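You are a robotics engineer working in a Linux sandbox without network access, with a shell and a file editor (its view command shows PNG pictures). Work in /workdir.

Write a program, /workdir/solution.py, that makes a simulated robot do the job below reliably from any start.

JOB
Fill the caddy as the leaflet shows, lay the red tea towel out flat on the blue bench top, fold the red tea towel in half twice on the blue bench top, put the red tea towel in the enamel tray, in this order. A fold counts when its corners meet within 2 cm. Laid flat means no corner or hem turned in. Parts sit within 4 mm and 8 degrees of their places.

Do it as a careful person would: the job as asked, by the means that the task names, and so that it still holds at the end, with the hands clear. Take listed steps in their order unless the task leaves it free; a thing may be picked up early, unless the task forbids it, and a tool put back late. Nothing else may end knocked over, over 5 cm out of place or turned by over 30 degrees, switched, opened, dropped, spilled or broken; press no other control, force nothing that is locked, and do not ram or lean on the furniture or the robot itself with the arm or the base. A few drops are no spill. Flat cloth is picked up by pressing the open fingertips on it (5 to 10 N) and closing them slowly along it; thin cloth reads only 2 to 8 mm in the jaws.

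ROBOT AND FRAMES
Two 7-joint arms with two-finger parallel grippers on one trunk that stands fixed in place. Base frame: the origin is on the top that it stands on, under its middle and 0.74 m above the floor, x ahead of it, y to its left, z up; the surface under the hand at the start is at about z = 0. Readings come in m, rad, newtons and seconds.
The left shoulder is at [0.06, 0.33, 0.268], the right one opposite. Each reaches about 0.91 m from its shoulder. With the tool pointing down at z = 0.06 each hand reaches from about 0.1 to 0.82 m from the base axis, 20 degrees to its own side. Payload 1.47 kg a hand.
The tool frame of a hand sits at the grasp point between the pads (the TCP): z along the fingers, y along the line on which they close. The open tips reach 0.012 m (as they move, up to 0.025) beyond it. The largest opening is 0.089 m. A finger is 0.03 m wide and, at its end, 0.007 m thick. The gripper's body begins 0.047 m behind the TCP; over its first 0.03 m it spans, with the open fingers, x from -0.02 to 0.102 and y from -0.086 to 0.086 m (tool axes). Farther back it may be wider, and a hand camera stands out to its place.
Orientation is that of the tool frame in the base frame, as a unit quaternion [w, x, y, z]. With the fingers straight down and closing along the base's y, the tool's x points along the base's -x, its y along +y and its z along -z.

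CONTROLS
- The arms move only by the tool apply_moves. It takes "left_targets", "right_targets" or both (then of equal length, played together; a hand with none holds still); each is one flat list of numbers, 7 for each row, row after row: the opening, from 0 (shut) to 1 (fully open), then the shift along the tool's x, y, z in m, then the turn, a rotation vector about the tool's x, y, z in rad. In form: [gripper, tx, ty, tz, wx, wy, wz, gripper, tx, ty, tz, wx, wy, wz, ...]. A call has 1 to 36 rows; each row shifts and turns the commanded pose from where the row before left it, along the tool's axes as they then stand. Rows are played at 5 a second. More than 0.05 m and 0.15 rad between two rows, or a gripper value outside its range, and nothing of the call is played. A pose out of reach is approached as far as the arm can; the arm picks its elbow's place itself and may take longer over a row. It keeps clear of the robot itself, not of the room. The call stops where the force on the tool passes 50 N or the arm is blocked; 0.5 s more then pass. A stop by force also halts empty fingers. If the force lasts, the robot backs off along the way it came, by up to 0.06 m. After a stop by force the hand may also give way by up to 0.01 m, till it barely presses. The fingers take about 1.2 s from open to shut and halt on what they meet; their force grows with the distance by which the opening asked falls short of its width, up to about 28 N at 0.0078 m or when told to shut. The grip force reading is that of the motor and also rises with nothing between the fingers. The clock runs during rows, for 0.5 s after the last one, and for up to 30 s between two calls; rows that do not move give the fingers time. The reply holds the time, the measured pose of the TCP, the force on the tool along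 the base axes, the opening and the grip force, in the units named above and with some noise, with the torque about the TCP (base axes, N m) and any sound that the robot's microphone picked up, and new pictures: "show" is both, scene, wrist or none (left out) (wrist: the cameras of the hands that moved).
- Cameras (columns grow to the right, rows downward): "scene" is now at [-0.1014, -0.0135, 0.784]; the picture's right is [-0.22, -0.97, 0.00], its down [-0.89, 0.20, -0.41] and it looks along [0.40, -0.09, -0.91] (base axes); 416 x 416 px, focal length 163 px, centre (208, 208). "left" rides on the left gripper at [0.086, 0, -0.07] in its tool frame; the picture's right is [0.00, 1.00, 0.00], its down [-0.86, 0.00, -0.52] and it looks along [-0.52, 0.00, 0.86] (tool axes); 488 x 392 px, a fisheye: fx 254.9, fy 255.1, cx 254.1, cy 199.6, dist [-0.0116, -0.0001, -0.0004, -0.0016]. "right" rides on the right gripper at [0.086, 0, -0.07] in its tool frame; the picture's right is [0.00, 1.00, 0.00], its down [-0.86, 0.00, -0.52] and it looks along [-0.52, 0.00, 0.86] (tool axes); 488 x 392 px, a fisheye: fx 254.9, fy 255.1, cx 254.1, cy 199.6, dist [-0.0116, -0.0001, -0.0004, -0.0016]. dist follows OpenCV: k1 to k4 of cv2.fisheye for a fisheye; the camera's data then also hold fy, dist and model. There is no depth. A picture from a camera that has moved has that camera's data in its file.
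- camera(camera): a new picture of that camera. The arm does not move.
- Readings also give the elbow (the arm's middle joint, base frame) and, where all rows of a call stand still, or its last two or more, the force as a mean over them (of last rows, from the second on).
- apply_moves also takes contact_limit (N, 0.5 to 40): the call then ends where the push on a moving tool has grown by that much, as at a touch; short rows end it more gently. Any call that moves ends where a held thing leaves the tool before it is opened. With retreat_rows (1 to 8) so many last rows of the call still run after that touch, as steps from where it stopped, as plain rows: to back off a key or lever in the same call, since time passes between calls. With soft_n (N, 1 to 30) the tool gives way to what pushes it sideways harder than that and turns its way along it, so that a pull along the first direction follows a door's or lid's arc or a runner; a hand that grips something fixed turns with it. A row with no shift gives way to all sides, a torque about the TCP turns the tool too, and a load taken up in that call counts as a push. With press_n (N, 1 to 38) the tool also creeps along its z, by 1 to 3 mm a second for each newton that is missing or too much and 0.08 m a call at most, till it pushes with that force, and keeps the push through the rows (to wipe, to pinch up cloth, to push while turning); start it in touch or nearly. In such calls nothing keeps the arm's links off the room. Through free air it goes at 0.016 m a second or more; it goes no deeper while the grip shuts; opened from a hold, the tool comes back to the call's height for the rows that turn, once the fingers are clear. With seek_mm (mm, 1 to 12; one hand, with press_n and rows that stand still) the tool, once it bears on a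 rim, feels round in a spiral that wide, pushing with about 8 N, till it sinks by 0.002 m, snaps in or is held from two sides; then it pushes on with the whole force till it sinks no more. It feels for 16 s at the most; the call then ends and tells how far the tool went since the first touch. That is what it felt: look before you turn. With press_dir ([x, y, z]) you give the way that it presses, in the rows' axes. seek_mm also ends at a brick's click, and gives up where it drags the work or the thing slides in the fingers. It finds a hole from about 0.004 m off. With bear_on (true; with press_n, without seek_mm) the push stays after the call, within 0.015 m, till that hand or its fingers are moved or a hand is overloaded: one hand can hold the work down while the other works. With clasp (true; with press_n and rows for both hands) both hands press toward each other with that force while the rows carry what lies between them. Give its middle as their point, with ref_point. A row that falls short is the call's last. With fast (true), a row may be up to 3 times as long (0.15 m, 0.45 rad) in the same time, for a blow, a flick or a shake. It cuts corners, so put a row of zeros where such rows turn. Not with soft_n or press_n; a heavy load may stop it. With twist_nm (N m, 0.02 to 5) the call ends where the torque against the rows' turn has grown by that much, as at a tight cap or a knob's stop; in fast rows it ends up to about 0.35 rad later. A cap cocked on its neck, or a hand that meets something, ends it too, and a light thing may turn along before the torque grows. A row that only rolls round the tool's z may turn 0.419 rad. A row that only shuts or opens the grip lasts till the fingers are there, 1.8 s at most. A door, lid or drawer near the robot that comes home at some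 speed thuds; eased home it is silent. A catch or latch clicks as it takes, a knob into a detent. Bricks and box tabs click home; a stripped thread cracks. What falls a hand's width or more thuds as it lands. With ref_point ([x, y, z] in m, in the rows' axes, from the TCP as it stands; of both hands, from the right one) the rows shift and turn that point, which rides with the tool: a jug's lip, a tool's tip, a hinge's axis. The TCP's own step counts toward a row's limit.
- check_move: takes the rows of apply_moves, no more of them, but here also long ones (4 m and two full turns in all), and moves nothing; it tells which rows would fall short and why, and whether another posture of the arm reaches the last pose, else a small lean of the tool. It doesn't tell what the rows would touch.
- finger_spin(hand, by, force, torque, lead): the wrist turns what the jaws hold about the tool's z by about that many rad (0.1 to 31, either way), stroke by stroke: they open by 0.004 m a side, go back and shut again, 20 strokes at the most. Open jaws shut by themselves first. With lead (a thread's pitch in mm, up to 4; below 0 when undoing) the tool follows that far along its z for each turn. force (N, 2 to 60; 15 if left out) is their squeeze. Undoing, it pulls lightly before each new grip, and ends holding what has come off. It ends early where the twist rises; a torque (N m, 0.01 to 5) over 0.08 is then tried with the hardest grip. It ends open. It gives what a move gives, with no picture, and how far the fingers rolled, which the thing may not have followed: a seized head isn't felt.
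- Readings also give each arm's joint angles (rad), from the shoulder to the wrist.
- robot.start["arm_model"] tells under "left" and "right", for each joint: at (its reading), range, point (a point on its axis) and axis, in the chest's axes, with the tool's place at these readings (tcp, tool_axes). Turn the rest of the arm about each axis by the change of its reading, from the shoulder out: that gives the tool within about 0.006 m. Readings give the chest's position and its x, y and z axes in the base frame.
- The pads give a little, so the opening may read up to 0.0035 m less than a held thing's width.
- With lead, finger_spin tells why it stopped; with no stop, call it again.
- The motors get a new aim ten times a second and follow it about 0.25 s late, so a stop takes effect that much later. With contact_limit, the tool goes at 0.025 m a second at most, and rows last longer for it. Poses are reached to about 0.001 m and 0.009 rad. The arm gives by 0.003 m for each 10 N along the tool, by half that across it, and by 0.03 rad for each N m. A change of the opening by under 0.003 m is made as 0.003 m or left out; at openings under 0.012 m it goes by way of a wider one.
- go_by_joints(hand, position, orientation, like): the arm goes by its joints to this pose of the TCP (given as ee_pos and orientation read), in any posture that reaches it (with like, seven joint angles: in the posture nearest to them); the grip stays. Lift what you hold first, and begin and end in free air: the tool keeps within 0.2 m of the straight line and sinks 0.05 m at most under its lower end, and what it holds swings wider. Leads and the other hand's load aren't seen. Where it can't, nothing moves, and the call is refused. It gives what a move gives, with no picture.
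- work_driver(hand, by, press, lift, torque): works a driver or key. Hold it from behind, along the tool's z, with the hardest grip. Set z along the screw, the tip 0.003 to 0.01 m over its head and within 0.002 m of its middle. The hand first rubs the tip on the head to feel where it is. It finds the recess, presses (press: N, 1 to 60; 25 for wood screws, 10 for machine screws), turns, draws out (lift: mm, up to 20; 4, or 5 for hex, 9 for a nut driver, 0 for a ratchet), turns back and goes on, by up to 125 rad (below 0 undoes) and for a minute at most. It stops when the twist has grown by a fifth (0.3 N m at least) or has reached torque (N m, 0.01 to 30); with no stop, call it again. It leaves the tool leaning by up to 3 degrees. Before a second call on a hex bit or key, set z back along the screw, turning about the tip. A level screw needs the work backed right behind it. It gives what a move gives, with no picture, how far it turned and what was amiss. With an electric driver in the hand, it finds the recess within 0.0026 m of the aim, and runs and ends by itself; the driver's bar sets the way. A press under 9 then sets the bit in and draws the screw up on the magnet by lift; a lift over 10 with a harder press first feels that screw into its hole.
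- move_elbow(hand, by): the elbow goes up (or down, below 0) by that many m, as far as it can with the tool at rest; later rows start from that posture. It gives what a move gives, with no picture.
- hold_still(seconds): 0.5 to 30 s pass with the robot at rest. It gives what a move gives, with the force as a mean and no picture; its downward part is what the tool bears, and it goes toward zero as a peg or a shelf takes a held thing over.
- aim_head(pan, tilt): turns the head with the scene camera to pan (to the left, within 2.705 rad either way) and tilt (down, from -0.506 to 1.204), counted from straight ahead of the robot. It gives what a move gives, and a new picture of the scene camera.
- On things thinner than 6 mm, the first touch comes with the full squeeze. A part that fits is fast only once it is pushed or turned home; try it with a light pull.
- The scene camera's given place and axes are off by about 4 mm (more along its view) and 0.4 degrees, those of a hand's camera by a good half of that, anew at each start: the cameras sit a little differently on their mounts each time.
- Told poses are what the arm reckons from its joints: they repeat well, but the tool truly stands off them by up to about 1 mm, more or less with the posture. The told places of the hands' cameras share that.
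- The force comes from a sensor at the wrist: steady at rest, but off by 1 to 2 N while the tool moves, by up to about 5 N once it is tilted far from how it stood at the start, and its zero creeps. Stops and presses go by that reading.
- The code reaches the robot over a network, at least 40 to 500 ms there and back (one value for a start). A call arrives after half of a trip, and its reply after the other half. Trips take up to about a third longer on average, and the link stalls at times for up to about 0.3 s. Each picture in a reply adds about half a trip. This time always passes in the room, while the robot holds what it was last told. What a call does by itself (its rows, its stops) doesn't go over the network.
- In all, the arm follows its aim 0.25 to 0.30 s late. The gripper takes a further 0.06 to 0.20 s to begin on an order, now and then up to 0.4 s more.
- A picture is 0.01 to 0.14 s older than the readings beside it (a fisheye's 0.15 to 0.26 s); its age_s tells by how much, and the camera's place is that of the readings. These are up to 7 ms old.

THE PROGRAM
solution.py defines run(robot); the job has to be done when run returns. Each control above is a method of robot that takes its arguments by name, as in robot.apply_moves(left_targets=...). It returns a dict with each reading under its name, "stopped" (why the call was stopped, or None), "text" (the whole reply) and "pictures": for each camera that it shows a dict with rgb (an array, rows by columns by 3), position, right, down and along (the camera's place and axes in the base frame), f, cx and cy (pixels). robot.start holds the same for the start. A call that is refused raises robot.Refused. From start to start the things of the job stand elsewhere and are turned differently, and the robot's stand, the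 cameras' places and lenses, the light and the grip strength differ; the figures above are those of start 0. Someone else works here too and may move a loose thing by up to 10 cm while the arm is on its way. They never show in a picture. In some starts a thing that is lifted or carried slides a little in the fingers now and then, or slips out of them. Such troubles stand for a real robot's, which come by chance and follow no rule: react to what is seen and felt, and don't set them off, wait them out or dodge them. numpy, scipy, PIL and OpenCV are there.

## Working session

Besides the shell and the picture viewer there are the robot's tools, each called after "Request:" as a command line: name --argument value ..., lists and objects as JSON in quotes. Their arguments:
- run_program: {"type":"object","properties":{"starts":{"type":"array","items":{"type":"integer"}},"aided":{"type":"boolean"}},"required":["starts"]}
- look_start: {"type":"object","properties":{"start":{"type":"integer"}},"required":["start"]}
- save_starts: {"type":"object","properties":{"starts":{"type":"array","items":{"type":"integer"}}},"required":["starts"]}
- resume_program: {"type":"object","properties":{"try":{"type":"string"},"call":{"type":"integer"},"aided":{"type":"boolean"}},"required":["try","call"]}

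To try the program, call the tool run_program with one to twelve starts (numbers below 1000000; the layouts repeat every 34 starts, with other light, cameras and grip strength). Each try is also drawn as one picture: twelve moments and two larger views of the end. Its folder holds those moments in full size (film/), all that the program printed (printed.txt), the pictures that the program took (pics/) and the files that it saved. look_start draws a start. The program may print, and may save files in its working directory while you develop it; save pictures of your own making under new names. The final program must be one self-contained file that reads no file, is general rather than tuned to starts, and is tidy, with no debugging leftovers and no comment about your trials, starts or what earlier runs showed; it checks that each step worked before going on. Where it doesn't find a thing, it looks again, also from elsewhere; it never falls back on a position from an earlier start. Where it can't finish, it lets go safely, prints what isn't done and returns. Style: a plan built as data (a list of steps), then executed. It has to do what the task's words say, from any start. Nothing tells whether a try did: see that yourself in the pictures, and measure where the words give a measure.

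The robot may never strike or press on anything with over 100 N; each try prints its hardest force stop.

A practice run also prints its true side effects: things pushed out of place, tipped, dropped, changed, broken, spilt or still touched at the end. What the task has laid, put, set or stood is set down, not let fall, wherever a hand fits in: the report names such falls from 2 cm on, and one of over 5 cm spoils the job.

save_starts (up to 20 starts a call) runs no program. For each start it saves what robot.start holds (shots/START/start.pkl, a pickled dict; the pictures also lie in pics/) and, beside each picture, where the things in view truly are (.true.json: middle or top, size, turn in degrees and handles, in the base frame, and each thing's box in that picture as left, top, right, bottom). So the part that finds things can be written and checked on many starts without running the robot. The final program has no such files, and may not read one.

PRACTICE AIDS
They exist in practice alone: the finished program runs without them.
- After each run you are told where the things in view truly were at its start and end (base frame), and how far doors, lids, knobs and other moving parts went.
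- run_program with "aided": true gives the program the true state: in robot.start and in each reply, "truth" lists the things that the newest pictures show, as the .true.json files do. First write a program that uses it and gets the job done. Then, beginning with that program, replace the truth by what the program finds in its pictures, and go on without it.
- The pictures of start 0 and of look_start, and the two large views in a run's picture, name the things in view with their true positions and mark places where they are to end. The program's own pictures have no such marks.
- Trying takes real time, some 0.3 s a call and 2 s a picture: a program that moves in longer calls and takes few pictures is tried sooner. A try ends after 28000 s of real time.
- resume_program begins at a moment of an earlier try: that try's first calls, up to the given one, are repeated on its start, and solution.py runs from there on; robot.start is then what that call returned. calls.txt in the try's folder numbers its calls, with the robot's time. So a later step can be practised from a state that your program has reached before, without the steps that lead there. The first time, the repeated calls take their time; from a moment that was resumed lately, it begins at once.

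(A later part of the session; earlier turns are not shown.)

```bash
cd /workdir; wc -l dev/src/*.py; cat dev/build.sh; cat dev/src/45_fold.py
```

```text
  351 dev/src/10_core.py
  132 dev/src/20_view.py
  193 dev/src/30_caddy.py
  369 dev/src/35_fill.py
  137 dev/src/40_cloth.py
  414 dev/src/45_fold.py
   52 dev/src/90_main.py
   46 dev/src/97_exp.py
    2 dev/src/98_known.py
  127 dev/src/99_debug.py
 1823 total
#!/bin/bash
# build.sh 'line'...  : dev build with a custom run(); 'main' : the real run() with logging; no arguments: the final program
cd /workdir
if [ $# -eq 0 ]; then python3 dev/final.py; else
cat dev/src/[1-9]*.py > solution.py
{ echo; echo 'main=run'; echo 'def run(robot):'; echo '    robot=Spy(robot)'; echo '    try:'; for l in "$@"; do echo "        $l"; done; echo '    except Exception: log("CRASH",traceback.format_exc())'; } >> solution.py
fi; python3 -m py_compile solution.py


# ---------------------------------------------------------------- working the towel

CAMERA = vec(0.086, 0, -0.07)       # where a hand's camera rides, in the tool frame
PARKED = Pose(vec(0.33, 0.5, 0.2), down(0))
INWARD = {LEFT: rad(-90), RIGHT: rad(90)}
SCOOPING = {LEFT: (24, 25), RIGHT: (31, 0)}     # lean and tilt; the left hand reaches the bench's edge only so
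STRIP_SIZE = vec(0.155, 0.457)
SPREAD = dict(width=0.085, force=5, step=0.011)     # open fingertips slide folded layers as one

# The least and the most that the towel may cover in each state: (width, length).
FLAT = ((0.22, 0.3), (0.42, 0.55))
FOLDED_ONCE = ((0.145, 0.43), (0.185, 0.5))
FOLDED_TWICE = ((0.145, 0.21), (0.205, 0.26))


def by_finger(tip, axes, width, side):
    """The pose that puts the lowest corner of the finger on one side level with a point."""
    dip = 0.015 * abs(axes[2, 0]) * axes[:, 2]
    return by_tip(tip - dip - axes[:, 1] * np.sign(axes[:2, 1] @ side) * max(width, 0.004) / 2, axes, width)


class Folding:
    """Lays the towel flat, folds it and puts it in the tray. It is always measured with the right hand's camera."""

    def __init__(self, rig, filling):
        self.rig, self.filling = rig, filling
        self.tray = self.edge = self.cloth = self.overhanging = None

    # -- looking

    def park(self):
        if length(self.rig.pose(LEFT).point - PARKED.point) > 0.01:
            self.rig.travel(LEFT, PARKED)

    def look(self, point, height, yaw=0.0):
        """A view from a height with a point in its middle, and the left hand out of the way."""
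        self.park()
        self.lift(RIGHT, vec(max(point[0], 0.42), point[1], 0.2))
        self.rig.travel(RIGHT, Pose(vec(point + 0.26 * height * ray(yaw), height) - down(yaw) @ CAMERA, down(yaw)))
        return self.rig.look(RIGHT)

    def lift(self, hand, point):
        """Take a low right hand to a point, rising only there: close to its base, its elbow would go too far back."""
        here = self.rig.pose(hand)
        if hand == RIGHT and here.point[2] < 0.11:
            self.rig.move({hand: [Pose(vec(point[:2], z), here.axes) for z in (0.09, point[2])]})

    def see_tray(self):
        self.tray = find_tray([self.look(vec(0.38, 0.05), 0.4, rad(90))])
        self.tray = find_tray([self.look(self.tray.centre, 0.3, rad(90))])
        log("TRAY", error_tray(self.tray))

    def see(self, centre, height=0.38, yaw=0.0):
        """Measure the towel, from further places while a part of it is out of sight."""
        views = [self.look(centre, height, yaw)]
        self.cloth = Cloth(views)
        for side in (1, -1):
            if not self.cloth.whole:
                views.append(self.look(vec(0.4, centre[1] + 0.1 * side), 0.38, side * rad(90)))
                self.cloth = Cloth(views)
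        note(self.cloth)
        return self.cloth

    def obstacles(self):
        """The tray's walls and the things at the caddy's end of the bench, as balls."""
        wall = self.tray.sides().reshape(-1, 2)
        return np.vstack([self.filling.obstacles(), as_balls(at_height(wall, 0.01), 0),
                          as_balls(at_height(wall, TRAY_TOP - TRAY_LIP), TRAY_LIP)])

    def berth(self, wish, margin):
        """The box nearest to a wished one that keeps a margin from all other things, or as much of it as can be."""
        balls = self.obstacles()
        things = np.vstack([balls[balls[:, 2] < 0.02], *(vec(arm.base, 0, 0.055) for arm in self.rig.arms.values())])
        shifts = grid(np.arange(-0.02, 0.001, 0.004), np.arange(-0.06, 0.061, 0.001)).reshape(-1, 2)
        rooms = (wish.outside(things[:, :2] - shifts[:, None]) - things[:, 3]).min(1)
        best = np.argmax(4 * np.minimum(rooms, margin) - np.linalg.norm(shifts, axis=1))
        log("BERTH", wish.centre + shifts[best], "room %.3f" % rooms[best])
        return wish._replace(centre=wish.centre + shifts[best])

    # -- what the hands do

    def fingertips(self, paths, width=0.0):
        """Paths of (point, yaw) as poses just over the cloth; a hand leans over its fingers' flat side to reach far."""
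        poses = {}
        for hand, path in paths.items():
            home, side = self.rig.arms[hand].base - path[0][0], across(ray(path[0][1]))
            lean = np.clip((length(home) - 0.68) / 0.15, 0, 0.35)
            poses[hand] = [self.aside(by_tip(vec(point, 0.008), down(yaw, lean, side * np.sign(side @ home)), width))[0]
                           for point, yaw in path]
        return poses

    def aside(self, *poses):
        """Poses of a hand, moved along the bench as little as it takes to be clear of the other things."""
        balls = self.obstacles()
        for shift in sorted(np.arange(-0.024, 0.025, 0.003), key=abs):
            moved = [pose._replace(point=pose.point + (0, shift, 0)) for pose in poses]
            if all(clearance(pose, balls) > 0.005 for pose in moved):
                if abs(shift) > 0.001: log("ASIDE %.3f" % shift, poses[0].point)
                return moved
        raise NoRoom("there is no room for a hand at the towel")

    def come_down(self, paths):
        """Bring hands from above to the starts of their paths, with the arms posed to follow these."""
        for hand in sorted(paths, reverse=True):
            first, last = paths[hand][0], paths[hand][-1]
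            way = [Pose(vec(first.point[:2], 0.12), first.axes), *paths[hand], raised(last, 0.03)]
            self.lift(hand, way[0].point)
            self.rig.travel(hand, way[0], self.rig.arms[hand].best_swing(way))
        self.rig.move({hand: [raised(path[0], 0.04)] for hand, path in paths.items()}, step=0.03)
        if self.rig.move({hand: [raised(path[0], 0.004)] for hand, path in paths.items()}, step=0.005, contact_limit=8):
            raise Failed("something is in the way of a hand")
        self.rig.move({hand: path[:1] for hand, path in paths.items()})
        return paths

    def draw(self, paths, force=5.5, step=0.006):
        """Press the fingertips on the cloth and draw it along; the force is on top of what they read in the air."""
        force += np.clip(max(self.rig.read(hand, "ft_force")[2] for hand in paths), 0, 3)
        self.rig.move({hand: path[1:] for hand, path in paths.items()}, step=step, turn=0.06, rest=5, press_n=force)
        self.rig.rise(paths, 0.06)

    def slide(self, boxes, holds, width=0.0, **options):
        """Draw the whole towel from box to box; holds gives each hand's (point, yaw) in the box's frame."""
        paths = {hand: [(box.at(point), box.angle + yaw) for box in boxes] for hand, (point, yaw) in holds.items()}
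        self.draw(self.come_down(self.fingertips(paths, width)), **options)

    def holding(self, hand, ahead, point, lean, tilt=0):
        """Tool axes for an edge across the way ahead. The hand's top leans that way by some degrees, as far as
        the arm's reach allows, and tilts outward along the edge."""
        yaw = heading(ahead) + INWARD[hand]
        limits = (vec(0.235, 0.735) - length(point - 0.37 * rad(tilt) * ray(yaw) - self.rig.arms[hand].base)) / 0.3
        return leaning(np.clip(rad(lean), *limits), ahead) @ down(yaw, -rad(tilt))

    def scoop(self, points, ahead, depth):
        """Pass a finger of each hand under an edge that hangs over the bench's, turn it up and shut the jaws."""
        rig, paths = self.rig, {}
        for hand, point in points.items():
            inmost, (lean, tilt) = max(0.007 - depth, self.edge + 0.005 - point[0]), SCOOPING[hand]
            holding = partial(self.holding, hand, ahead, point - depth * ahead, tilt=tilt)
            low = max(0.005 - 0.088 * abs(holding(lean)[2, 1]), -0.034)     # the other finger stays over the cloth
            way = [(0.012, 0.03, lean - 8), (0.01, -0.012, lean - 3), (0.002, low, lean), (inmost + 0.008, low, lean),
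                   (inmost + 0.002, 0.7 * low, lean), (inmost, 0.35 * low, lean), (inmost - 0.002, 0.001, lean),
                   (-depth, 0.007, lean)]
            widths = [0.088] * len(way) + [*np.linspace(0.085, 0.014, 9), 0, 0]
            way += [(-depth, 0.007, angle) for angle in np.linspace(lean, lean - 5, 11)]
            paths[hand] = self.aside(*(by_finger(vec(point + out * ahead, z), holding(angle), width, ahead)
                                       for (out, z, angle), width in zip(way, widths)))
            rig.travel(hand, Pose(vec(point - 0.04 * ahead, 0.13), self.holding(hand, ahead, point, 0, tilt)))
        rig.move({hand: path[:4] for hand, path in paths.items()}, step=0.02)
        if rig.move({hand: path[4:8] for hand, path in paths.items()}, step=0.003, contact_limit=12):
            self.edge += 0.003
            rig.shift(points, vec(0.01 * ahead, 0.01))
            raise Failed("a finger has met the bench's edge")
        rig.play({hand: path[8:] for hand, path in paths.items()})
        self.check_grip(points)

    def check_grip(self, hands):
        log("GRIP", [self.rig.read(hand, "gripper_width") for hand in hands])
        if not all(map(self.rig.holds, hands)):
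            raise Failed("the towel is not in the jaws")

    def station(self, hand, ahead, point, *stance):
        return self.aside(by_tip(vec(point, stance[0]), self.holding(hand, ahead, point, *stance[1:]), 0.0))[0]

    def carry(self, ahead, ways, step=0.02):
        """Take held edges through stations of (point, height, lean, tilt), and feel that they are still held."""
        self.rig.move({hand: [self.station(hand, ahead, *station) for station in way] for hand, way in ways.items()},
                      step=step, turn=0.1)
        self.check_grip(ways)

    def unhand(self, hands, outward, width):
        """Open the jaws slowly, following the edge as it drops, and lift the hands off."""
        poses = {hand: self.rig.pose(hand) for hand in hands}
        self.rig.play({hand: [Pose(pose.point + vec(outward * w / 4, 0), pose.axes, w)
                              for w in (0, 0, *np.linspace(0.013, width, 4), width)] for hand, pose in poses.items()})
        self.rig.rise(hands, poses[RIGHT].point[2] + 0.04, step=0.014)

    def check_size(self, bounds, trouble):
        """Fail unless the sides of the towel's box, the shorter one first, are within bounds."""
        size = np.sort(self.cloth.box.size)
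        if (size < bounds[0]).any() or (size > bounds[1]).any():
            raise Failed(f"{trouble}: it covers {size[0]:.3f} by {size[1]:.3f} m")

    # -- laying it flat

    def open_flap(self, flap):
        """Draw a turned-in corner out, across the nearer side first, while the other hand pins the cloth behind it."""
        rig, box, (depth, corner, outward) = self.rig, self.cloth.opened(), flap
        local = turned(outward, -box.angle)
        insets = np.array([(0.045, 0.008), (0.02, 0.012)])[:, ::1 if abs(local[1]) > abs(local[0]) else -1]
        way = [corner - (2 * depth - 0.031) * outward, *(corner - turned(insets * np.sign(local), box.angle))]
        hand, other = (LEFT, RIGHT) if outward[1] > 0 else (RIGHT, LEFT)
        pin = box.nearest(corner - max(0.39, 2 * depth + 0.15) * outward, inset=0.04)
        home = rig.arms[other].base - pin
        pin += max(0, length(home) - 0.74) * unit(home)
        yaw = heading(across(outward) * np.sign(-outward[1]))
        log("FLAP depth %.3f" % depth, way[0], outward)
        paths = self.come_down(self.fingertips({hand: [(point, yaw) for point in way], other: [(pin, yaw)]}))
        rig.shift([other], 0, rest=4, press_n=8, bear_on=True)
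        self.draw({hand: paths[hand]}, force=4.5, step=0.012)
        rig.rise([other], 0.08)

    def turn_out_hem(self, hand):
        """Push a leaning finger against the hem on a hand's side, in case it is turned in, and lift it over."""
        rig, box, other = self.rig, self.cloth.box, RIGHT if hand == LEFT else LEFT
        outward = -ray(box.angle + INWARD[hand])
        hem, axes = self.cloth.hem(box.at((-0.11, 0)), outward, 0.03), down(box.angle, rad(35), -outward)
        way = [(-0.055, 0.012), (-0.055, 0.0035), (0.004, 0.004), (0.009, 0.02), (0.014, 0.038), (0.035, 0.045)]
        path = self.aside(*(by_finger(vec(hem + out * outward, z), axes, 0.088, -outward) for out, z in way))
        self.come_down({hand: path, **self.fingertips({other: [(hem - 0.37 * outward, box.angle)]})})
        rig.shift([other], 0, rest=4, press_n=8, bear_on=True)
        rig.move({hand: path[1:]}, step=0.004)
        rig.rise(HANDS, 0.09)

    def square_up(self, goal):
        """Draw two corners to their places: those of a short side, or else the one farthest off and its opposite."""
        now, inward = self.cloth.corners, goal.corners(0.03) - goal.corners()
        sides = {pair: length(now[pair[0]] - now[pair[1]]) for pair in ((FAR_LEFT, FAR_RIGHT), (NEAR_LEFT, NEAR_RIGHT))}
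        pair = min(sides, key=sides.get)
        if sides[pair] > TOWEL_SIZE[1] - 0.04:
            worst = np.linalg.norm(now - goal.corners(), axis=1).argmax()
            pair = (NEAR_LEFT, FAR_RIGHT) if worst in (NEAR_LEFT, FAR_RIGHT) else (FAR_LEFT, NEAR_RIGHT)
        log("SQUARE", pair)
        paths = {hand: [(ends[corner] + inward[corner], goal.angle + INWARD[hand]) for ends in (now, goal.corners())]
                 for hand, corner in zip(HANDS, pair)}
        self.draw(self.come_down(self.fingertips(paths)))

    def lay_flat(self):
        """Slide the towel to a free place, open its turned-in corners and draw it square."""
        self.see_tray()
        y = self.tray.centre[1] - 0.22
        self.edge = self.edge or find_bench_edge([self.look(vec(0.53, y), 0.25, rad(90))], y)
        log("EDGE %.4f" % self.edge)
        goal = self.berth(Box(vec(self.edge - 0.186, self.tray.centre[1] - 0.35), 0.0, TOWEL_SIZE), 0.012)
        squared, hands = False, cycle(HANDS)
        for attempt in range(14):
            cloth = self.see(goal.centre)
            self.check_size(FLAT, "the towel cannot be opened")
            box = cloth.opened()
            flaps = [flap for flap in map(cloth.flap, (NEAR_RIGHT, NEAR_LEFT, FAR_RIGHT, FAR_LEFT))
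                     if flap.depth > (0.026 if squared else 0.045)]
            errors = np.linalg.norm(cloth.corners - goal.corners(), axis=1)
            log("FLAPS", np.array([cloth.flap(k).depth for k in range(4)]), errors, "dent %.4f" % -cloth.box.outside(cloth.outline).min())
            narrow, squared = squared and attempt > 4 and cloth.box.size[1] < TOWEL_SIZE[1], False
            if np.linalg.norm(box.corners() - goal.corners(), axis=1).max() > (0.05 if attempt else 0.008):
                self.slide([box, goal], {LEFT: ((-0.105, 0.11), rad(-25)), RIGHT: ((0.105, -0.165), rad(-25))})
            elif flaps:
                for flap in flaps:
                    self.open_flap(flap)
            elif narrow:
                with suppress(NoRoom):
                    self.turn_out_hem(next(hands))
            elif errors.max() > 0.011:
                self.square_up(goal)
                squared = True
            else:
                return
        raise Failed("the towel does not lie flat")

    # -- folding it

    def far_corners(self):
        """Where the flat towel's far corners are; over the bench's edge they droop, so go by the near ones."""
        return {hand: vec(self.cloth.corner(near)[0] + 0.312, self.cloth.corner(far)[1])
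                for hand, near, far in ((LEFT, NEAR_LEFT, FAR_LEFT), (RIGHT, NEAR_RIGHT, FAR_RIGHT))}

    def bring_hem_to_edge(self):
        """Draw the flat towel by its leading corners till its far hem hangs a little over the bench's edge."""
        for _ in range(4):
            far = self.far_corners()
            short = {hand: self.edge + 0.017 - far[hand][0] for hand in HANDS}
            log("SHORT", np.round([1000 * v for v in short.values()]))
            if all(-0.005 < way < 0.004 for way in short.values()):
                return
            paths = {}
            for hand, way in short.items():
                start = far[hand] - (0.05 if way > -0.003 else 0.26, 0) + 0.03 * ray(INWARD[hand])
                paths[hand] = [(start + (out, 0), INWARD[hand]) for out in (0, way + 0.002 * np.sign(way))]
            self.draw(self.come_down(self.fingertips(paths)))
            self.see(vec(self.edge - 0.14, self.cloth.box.centre[1]))
        raise Failed("the towel's hem does not hang over the bench's edge")

    def fold_lengthwise(self):
        """Scoop up the two far corners and carry them over to the near ones, with the hem taut between the hands."""
        self.bring_hem_to_edge()
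        box, far = self.cloth.box, self.far_corners()
        near = {LEFT: self.cloth.corner(NEAR_LEFT), RIGHT: self.cloth.corner(NEAR_RIGHT)}
        ahead, left = ray(box.angle), across(ray(box.angle))
        inset = {LEFT: -0.033 * left, RIGHT: 0.024 * left}
        unrolled = {LEFT: 0.033 * ahead + 0.005 * left, RIGHT: 0.033 * ahead - 0.003 * left}    # from the opening jaws
        tilt = {LEFT: 22, RIGHT: 18}

        def arc(hands, *stations):
            """Stations are (share of the way over, height, lean)."""
            ends = {hand: np.array([far[hand] - 0.021 * ahead, near[hand] + unrolled[hand]]) + inset[hand]
                    for hand in hands}
            self.carry(ahead, {hand: [((1 - share, share) @ ends[hand], z, lean,
                                       np.interp(share, (0, 0.24), (SCOOPING[hand][1], tilt[hand])))
                                      for share, z, lean in stations] for hand in hands})

        self.scoop({hand: far[hand] + inset[hand] for hand in HANDS}, ahead, 0.021)
        peek('scooped')
        try:
            arc(HANDS, (0.01, 0.022, 20), (0.07, 0.044, 15), (0.24, 0.08, 8),
                (0.47, 0.118, 0), (0.58, 0.122, 0), (0.77, 0.093, -3))
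        except Failed:
            if any(map(self.rig.holds, HANDS)):
                arc(list(filter(self.rig.holds, HANDS)), (0.45, 0.09, 0), (0.2, 0.06, 0), (0.08, 0.025, 0))
            raise
        for hand in HANDS:
            corner = corner_below(self.rig.look(hand), near[hand], -ahead - 0.6 * unit(inset[hand]))
            dragged = corner - near[hand]
            excess = np.clip(dragged @ ahead - 0.007, 0, 0.007)     # cloth that the shutting jaws have drawn in
            near[hand] = (corner if length(dragged) > 0.012 else near[hand]) + 2 * excess * ahead
        arc(HANDS, (0.9, 0.056, -8), (0.975, 0.03, -12), (1, 0.016, -12))
        peek('landed')
        self.unhand(HANDS, -ahead, 0.05)
        self.see(box.centre - 0.03 * ahead)
        self.check_size(FOLDED_ONCE, "the towel is not folded in half")

    def draw_along(self, box, by):
        """Slide the folded towel ahead or back, and square; drawn by its leading part, it does not ruck up."""
        hold = max(np.sign(by) * (box.size[0] / 2 - 0.12), -0.08)
        self.slide([box, Box(box.centre + (by, 0), 0.0, box.size)], {RIGHT: ((hold, 0), INWARD[RIGHT])}, **SPREAD)

    def hang_over_edge(self, anew=False):
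        """Slide the folded towel till its far end hangs over the bench's edge; that end droops, so go by the other.

        Done anew, it first draws the towel well back, which takes any ruck out of it.
        """
        goal = self.overhanging
        for back, slack in [(0.03, 0)] * anew + [(0, 0.004), (0, 0.004), (0, 0.006), (0, 0.008)]:
            box = self.see(goal.centre, 0.32, rad(90)).box
            out = back + self.cloth.end(-1)[0] - (goal.centre[0] - goal.size[0] / 2)
            log("OUT %.3f" % out, "far %.3f" % (self.cloth.end(1)[0] - self.edge), "%.1f" % np.degrees(box.angle))
            if abs(out) < slack and abs(box.angle) < rad(8):
                return
            if self.tray.outside(self.cloth.outline).min() < 0:
                break
            self.draw_along(box, -out - 0.002 * np.sign(out))
        raise Failed("the towel's end does not hang over the bench's edge")

    def turn_strip(self):
        """Turn the folded strip a quarter turn, so that one end hangs a little over the bench's far edge."""
        box = self.cloth.box
        start = vec(self.edge - 0.262, box.centre[1])
        end = vec(self.edge + 0.026 - STRIP_SIZE[1] / 2, min(self.tray.centre[1] - 0.22, -0.14))
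        self.overhanging = Box(end, 0.0, STRIP_SIZE[::-1])
        way = [self.berth(Box(start + (end - start) * share, rad(angle), STRIP_SIZE), 0.012)
               for angle, share in ((10, 0), (20, 0), (45, (0.1, 0.1)), (70, (0.6, 0.55)))]
        self.slide([box, *way, Box(end, rad(90), STRIP_SIZE)],
                   {LEFT: ((0, 0.15), INWARD[LEFT]), RIGHT: ((0, -0.15), INWARD[RIGHT])}, **SPREAD)
        self.hang_over_edge()

    def fold_across(self):
        """Scoop up the end that hangs over the edge, draw the strip out and carry that end over to the other one.

        The hand leans well forward as it rises, or the corner that it does not hold would stay turned back.
        """
        box, corners = self.cloth.box, self.cloth.corners
        ahead, left = ray(box.angle), across(ray(box.angle))

        def arc(corner, *stations):
            """Stations are (ahead of the corner, to the left, height, lean)."""
            self.carry(ahead, {RIGHT: [(corner + out * ahead + (0.052 + aside) * left, z, lean)
                                       for out, aside, z, lean in stations]})

        self.check_size(FOLDED_ONCE, "the first fold has not held")
        far = self.cloth.hem(self.cloth.end(-1) + 0.4 * ahead, -left, 0.05) + 0.051 * ahead
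        self.scoop({RIGHT: far + 0.052 * left}, ahead, 0.024)
        pull = 0.718 - far[0]
        arc(far, (-0.015, 0, 0.023, 20), (0.022, 0, 0.035, -10), (pull, 0, 0.06, -55))
        near = corners[NEAR_RIGHT] + (pull + 0.045) * ahead - 0.015 * left
        arc(near, (0.31, 0, 0.13, -55), (0.22, 0.025, 0.15, -45), (0.145, 0.035, 0.11, -32))
        near = corner_below(self.rig.look(RIGHT), near, -ahead - left)
        arc(near, (0.075, 0.03, 0.052, -25), (0.04, 0.007, 0.025, -20),
            (0.027, -0.007, 0.016, -20), (0.022, -0.007, 0.016, -20))
        self.unhand([RIGHT], -ahead, 0.05)
        self.see(near + 0.115 * ahead + 0.08 * left, 0.28, rad(90))
        self.check_size(FOLDED_TWICE, "the towel is not folded twice")

    # -- into the tray

    def turn_stack(self):
        """Turn the folded towel half round, so that its four hems hang a little over the bench's far edge."""
        box = self.cloth.box
        middle = vec(self.edge - 0.19, min(self.tray.centre[1] - 0.28, -0.19))
        size = vec(length(self.cloth.end(1) - self.cloth.end(-1)), box.size[1])
        self.overhanging = Box(vec(self.edge + 0.026 - size[0] / 2, middle[1]), 0.0, size)
        way = [Box(middle, angle, size) for angle in (box.angle, rad(90), rad(180))]
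        way.append(Box(self.overhanging.centre + (0.005, 0), rad(180), size))
        self.slide([box, *way], {RIGHT: ((0, 0), rad(-90))}, **SPREAD)
        self.hang_over_edge()

    def put_in_tray(self):
        """Scoop up all four hems, lift the towel and lay it out along the tray's floor."""
        box = self.cloth.box
        self.check_size(FOLDED_TWICE, "the second fold has not held")
        self.see_tray()
        ahead, side = ray(box.angle), box.size[1] / 2 - 0.07
        start = self.cloth.end(1) + side * across(ahead)
        self.scoop({RIGHT: start}, ahead, 0.035)
        rising = [(0.032, 0.03, 30), (0.055, 0.11, 15), (0.12, 0.2, 0), (0.19, 0.26, 0)]
        self.carry(ahead, {RIGHT: [(start - back * ahead, z, lean) for back, z, lean in rising]})
        laying = [(-0.13, 0.26, 0), (-0.115, 0.205, 0), (-0.055, 0.163, 5),
                  (0.022, 0.097, 15), (0.065, 0.045, 25), (0.078, 0.022, 25)]
        self.carry(ray(self.tray.angle), {RIGHT: [(self.tray.at((x, side)), z, lean) for x, z, lean in laying]}, 0.016)
        self.unhand([RIGHT], ray(self.tray.angle), 0.04)
        self.see(self.tray.centre, 0.3, rad(90))
        log("RIM %.4f" % self.tray.outside(self.cloth.outline).max())
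        self.check_size(FOLDED_TWICE, "the towel has not stayed folded")
        if self.tray.outside(self.cloth.outline).max() > 0.005:
            raise Failed("the towel hangs over the tray's rim")
```

```bash
cd /workdir; cat dev/src/40_cloth.py; cat dev/src/90_main.py
```

```text
# ---------------------------------------------------------------- seeing the towel and the tray

TOWEL_SIZE = vec(0.31, 0.45)
TRAY_SIZE, TRAY_TOP, TRAY_LIP = vec(0.3, 0.225), 0.03, 0.004
ENAMEL = Colour((-0.05, -0.04, 0.3), (0.06, 0.06, 0.8))
FAR_LEFT, NEAR_LEFT, NEAR_RIGHT, FAR_RIGHT = range(4)
SIGNS = np.array([(1, 1), (-1, 1), (-1, -1), (1, -1)])
FOLD_HEIGHT = 0.01      # how high the bulge of a loose fold stands over the cloth
Flap = namedtuple("Flap", "depth corner outward")


class Box(namedtuple("Box", "centre angle size")):
    """A rectangle on the bench."""

    def at(self, local):
        return self.centre + turned(local, self.angle)

    def corners(self, inset=0.0):
        return self.at(SIGNS * (self.size / 2 - inset))

    def sides(self, count=40):
        return np.linspace(self.corners(), np.roll(self.corners(), -1, 0), count, axis=1)

    def nearest(self, point, inset):
        return self.at(np.clip(turned(point - self.centre, -self.angle), inset - self.size / 2, self.size / 2 - inset))

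    def outside(self, points):
        """How far points lie outside the rectangle; below 0 within."""
        return (np.abs(turned(points - self.centre, -self.angle)) - self.size / 2).max(-1)


def disc(radius, step):
    return cv2.getStructuringElement(cv2.MORPH_ELLIPSE, (2 * round(radius / step) + 1,) * 2)


def redness(view):
    """For each pixel, how red it is; in the sun's glare the towel's red shows as pink."""
    red, green, blue = np.moveaxis(view.picture["rgb"].astype(int), -1, 0)
    return np.where((red > 245) & (green < 220) & (blue > green - 25), np.float32(1), view.tone[..., 0])


class Cloth:
    """The towel's outline in some views, the box that its straight sides lie on, and its outermost corners."""

    def __init__(self, views, z=0.003):
        plan = Plan(views, redness, ((0.05, 0.68), (-0.75, 0.32)), z, step=0.001)
        stripe = disc(0.012, plan.step)     # bridges the white stripes between the red squares
        red = cv2.erode(np.uint8(binary_fill_holes(cv2.dilate(np.uint8(plan.value > 0.45), stripe))), stripe)
        _, labels, sizes, _ = cv2.connectedComponentsWithStats(red)
        if sizes[1:, 4].max(initial=0) * plan.step ** 2 < 0.01:
            raise Failed("the towel is not in sight")
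        red = np.uint8(labels == 1 + sizes[1:, 4].argmax())
        mask = red | cv2.dilate(red, np.ones((17, 17))) & (plan.value > 0.02) & (plan.seen > 0.5)
        columns, rows = max(cv2.findContours(mask, cv2.RETR_EXTERNAL, cv2.CHAIN_APPROX_NONE)[0], key=len)[:, 0].T
        self.outline = plan.places[rows, columns]
        eye = views[0].eye
        self.raised_outline = self.outline + (eye[:2] - self.outline) * FOLD_HEIGHT / eye[2]
        self.whole = cv2.erode(plan.seen, disc(0.002, plan.step))[rows, columns].min() > 0.5
        self.box = max(map(self.box_at, rad(np.arange(-45, 45, 0.5))), key=lambda box: np.exp(
            -np.abs(box.outside(self.outline)) / 0.004).sum())
        self.corners = self.outermost(turned(SIGNS, self.box.angle))

    def outermost(self, directions):
        return self.outline[(self.outline @ np.transpose(directions)).argmax(0)]

    def corner(self, index):
        """A corner that lies flat, measured on the two hems beside it."""
        inward = turned(self.corners[index] - self.outline, -self.box.angle) * SIGNS[index]
        beside = (np.abs(inward[:, ::-1] - 0.018) < 0.013) & (inward < 0.015)
        offset = [np.median(inward[hem, axis]) if hem.any() else 0 for axis, hem in enumerate(beside.T)]
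        return self.corners[index] - turned(offset * SIGNS[index], self.box.angle)

    def hem(self, start, way, width):
        """Where a band of some width, going one way from a point on the towel, crosses its outline."""
        out, aside = turned(self.outline - start, -heading(way)).T
        crossing = out[(np.abs(aside) < width / 2) & (out > 0)]
        if not len(crossing):
            raise Failed("the towel is out of shape")
        return start + way * np.median(crossing)

    def end(self, sign):
        """The middle of the towel's far (1) or near (-1) end."""
        return self.hem(self.box.centre, sign * ray(self.box.angle), 0.08)

    def box_at(self, angle):
        low, high = np.percentile(turned(self.outline, -angle), (1, 99), axis=0)
        return Box(turned((low + high) / 2, angle), angle, high - low)

    def opened(self):
        """The box that the towel would cover if opened where it lies; a diagonal of full length tells it best."""
        diagonals = self.corners[:2] - self.corners[2:]
        index = np.linalg.norm(diagonals, axis=1).argmax()
        if length(diagonals[index]) < length(TOWEL_SIZE) - 0.02:
            return self.box._replace(size=TOWEL_SIZE)
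        return Box(self.corners[index] - diagonals[index] / 2,
                   wrap(heading(diagonals[index]) - heading(SIGNS[index] * TOWEL_SIZE)), TOWEL_SIZE)

    def flap(self, index):
        """A corner that is turned in, mirrored over the fold that cuts it off the outline."""
        corner, angle = self.opened().corners()[index], self.opened().angle
        for _ in range(3):
            gaps = np.linalg.norm(self.outline - corner, axis=1)
            if gaps.min() < 0.07:       # a small flap is measured against the hems beside it
                near = self.outline[gaps < 3.2 * gaps.min() + 0.02]
                corner = turned((turned(near, -angle) * SIGNS[index]).max(0) * SIGNS[index], angle)
        normals = turned(SIGNS[index] * ray(rad(np.arange(10, 81))).reshape(2, -1).T, angle)
        depths = ((corner - self.raised_outline) @ normals.T).min(0)
        return Flap(depths.max(), corner, normals[depths.argmax()])


def corner_below(view, expected, outward):
    """Where a corner of the lower layer lies, seen past the edge that a hand holds."""
    corner = Cloth([view]).outermost(outward)
    log("BELOW", expected, corner); note()
    return corner if length(corner - expected) < 0.05 else expected


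def find_tray(views):
    plan = Plan(views, lambda view: view.like(ENAMEL), ((0.1, 0.7), (-0.3, 0.4)), TRAY_TOP - 0.003)
    pose, score = plan.match(lambda local: (np.abs(local) < TRAY_SIZE / 2 + TRAY_LIP).all(-1), TRAY_SIZE,
                             rad(np.arange(-30, 31)))
    log("TRAY score %.2f" % score)
    if score < 0.3:
        raise Failed("the tray is not in sight")
    return Box(pose[:2], pose[2], TRAY_SIZE)


def find_bench_edge(views, y):
    """The x at which the bench top ends, ahead of the robot and about this y."""
    area = ((0.45, 0.7), (y - 0.1, y + 0.1))
    plan = Plan(views, lambda view: view.tone[..., 0] - view.tone[..., 1], area, 0, step=0.001)
    blue = ((plan.value < -0.25) & (plan.seen > 0.5)).mean(1) > 0.15
    if not blue.any() or plan.seen[np.flatnonzero(blue)[-1] + 1:][:5].sum() == 0:
        raise Failed("the edge of the bench is not in sight")
    return plan.places[blue, 0, 0].max()


# ---------------------------------------------------------------- the job

Step = namedtuple("Step", "goal action before_retry", defaults=[None])


def plan(rig):
    """The job's steps. Each one checks its own result; one that may be tried again tells what must come first."""
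    filling = Filling(rig)
    folding = Folding(rig, filling)
    hang_anew = partial(folding.hang_over_edge, anew=True)
    return [
        Step("take the left hand out of the way", folding.park),
        *(Step(f"put the {part.name} in the caddy", partial(filling.put, part)) for part in LEAFLET),
        Step("lay the towel out flat", folding.lay_flat, folding.park),
        Step("fold the towel in half", folding.fold_lengthwise, folding.lay_flat),
        Step("turn the folded towel to the bench's edge", folding.turn_strip),
        Step("fold the towel in half again", folding.fold_across, hang_anew),
        Step("turn the towel's hems to the bench's edge", folding.turn_stack),
        Step("put the towel in the tray", folding.put_in_tray, hang_anew),
    ]


def execute(rig, step):
    for retries in (2, 1, 0):
        try:
            TAG[0] = step.goal; log("STEP", step.goal, "call", rig.robot.n)
            return step.action()
        except Failed as failure:
            if not (retries and step.before_retry):
                raise
            print(f"Trying again to {step.goal}: {failure}.")
            log("RETRY", failure)
            rig.let_go(HANDS)
            step.before_retry()


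def run(robot):
    rig = Rig(robot)
    RIG[0] = rig
    steps = plan(rig)
    for index, step in enumerate(steps):
        try:
            execute(rig, step)
        except (Failed, robot.Refused) as failure:
            log("FAILED", traceback.format_exc())
            with suppress(Failed, robot.Refused):
                rig.let_go(HANDS)
            print(f"Stopped: {failure}. Not done: {'; '.join(rest.goal for rest in steps[index:])}.")
            return
    print("The caddy is filled, and the towel lies folded in the tray.")
```

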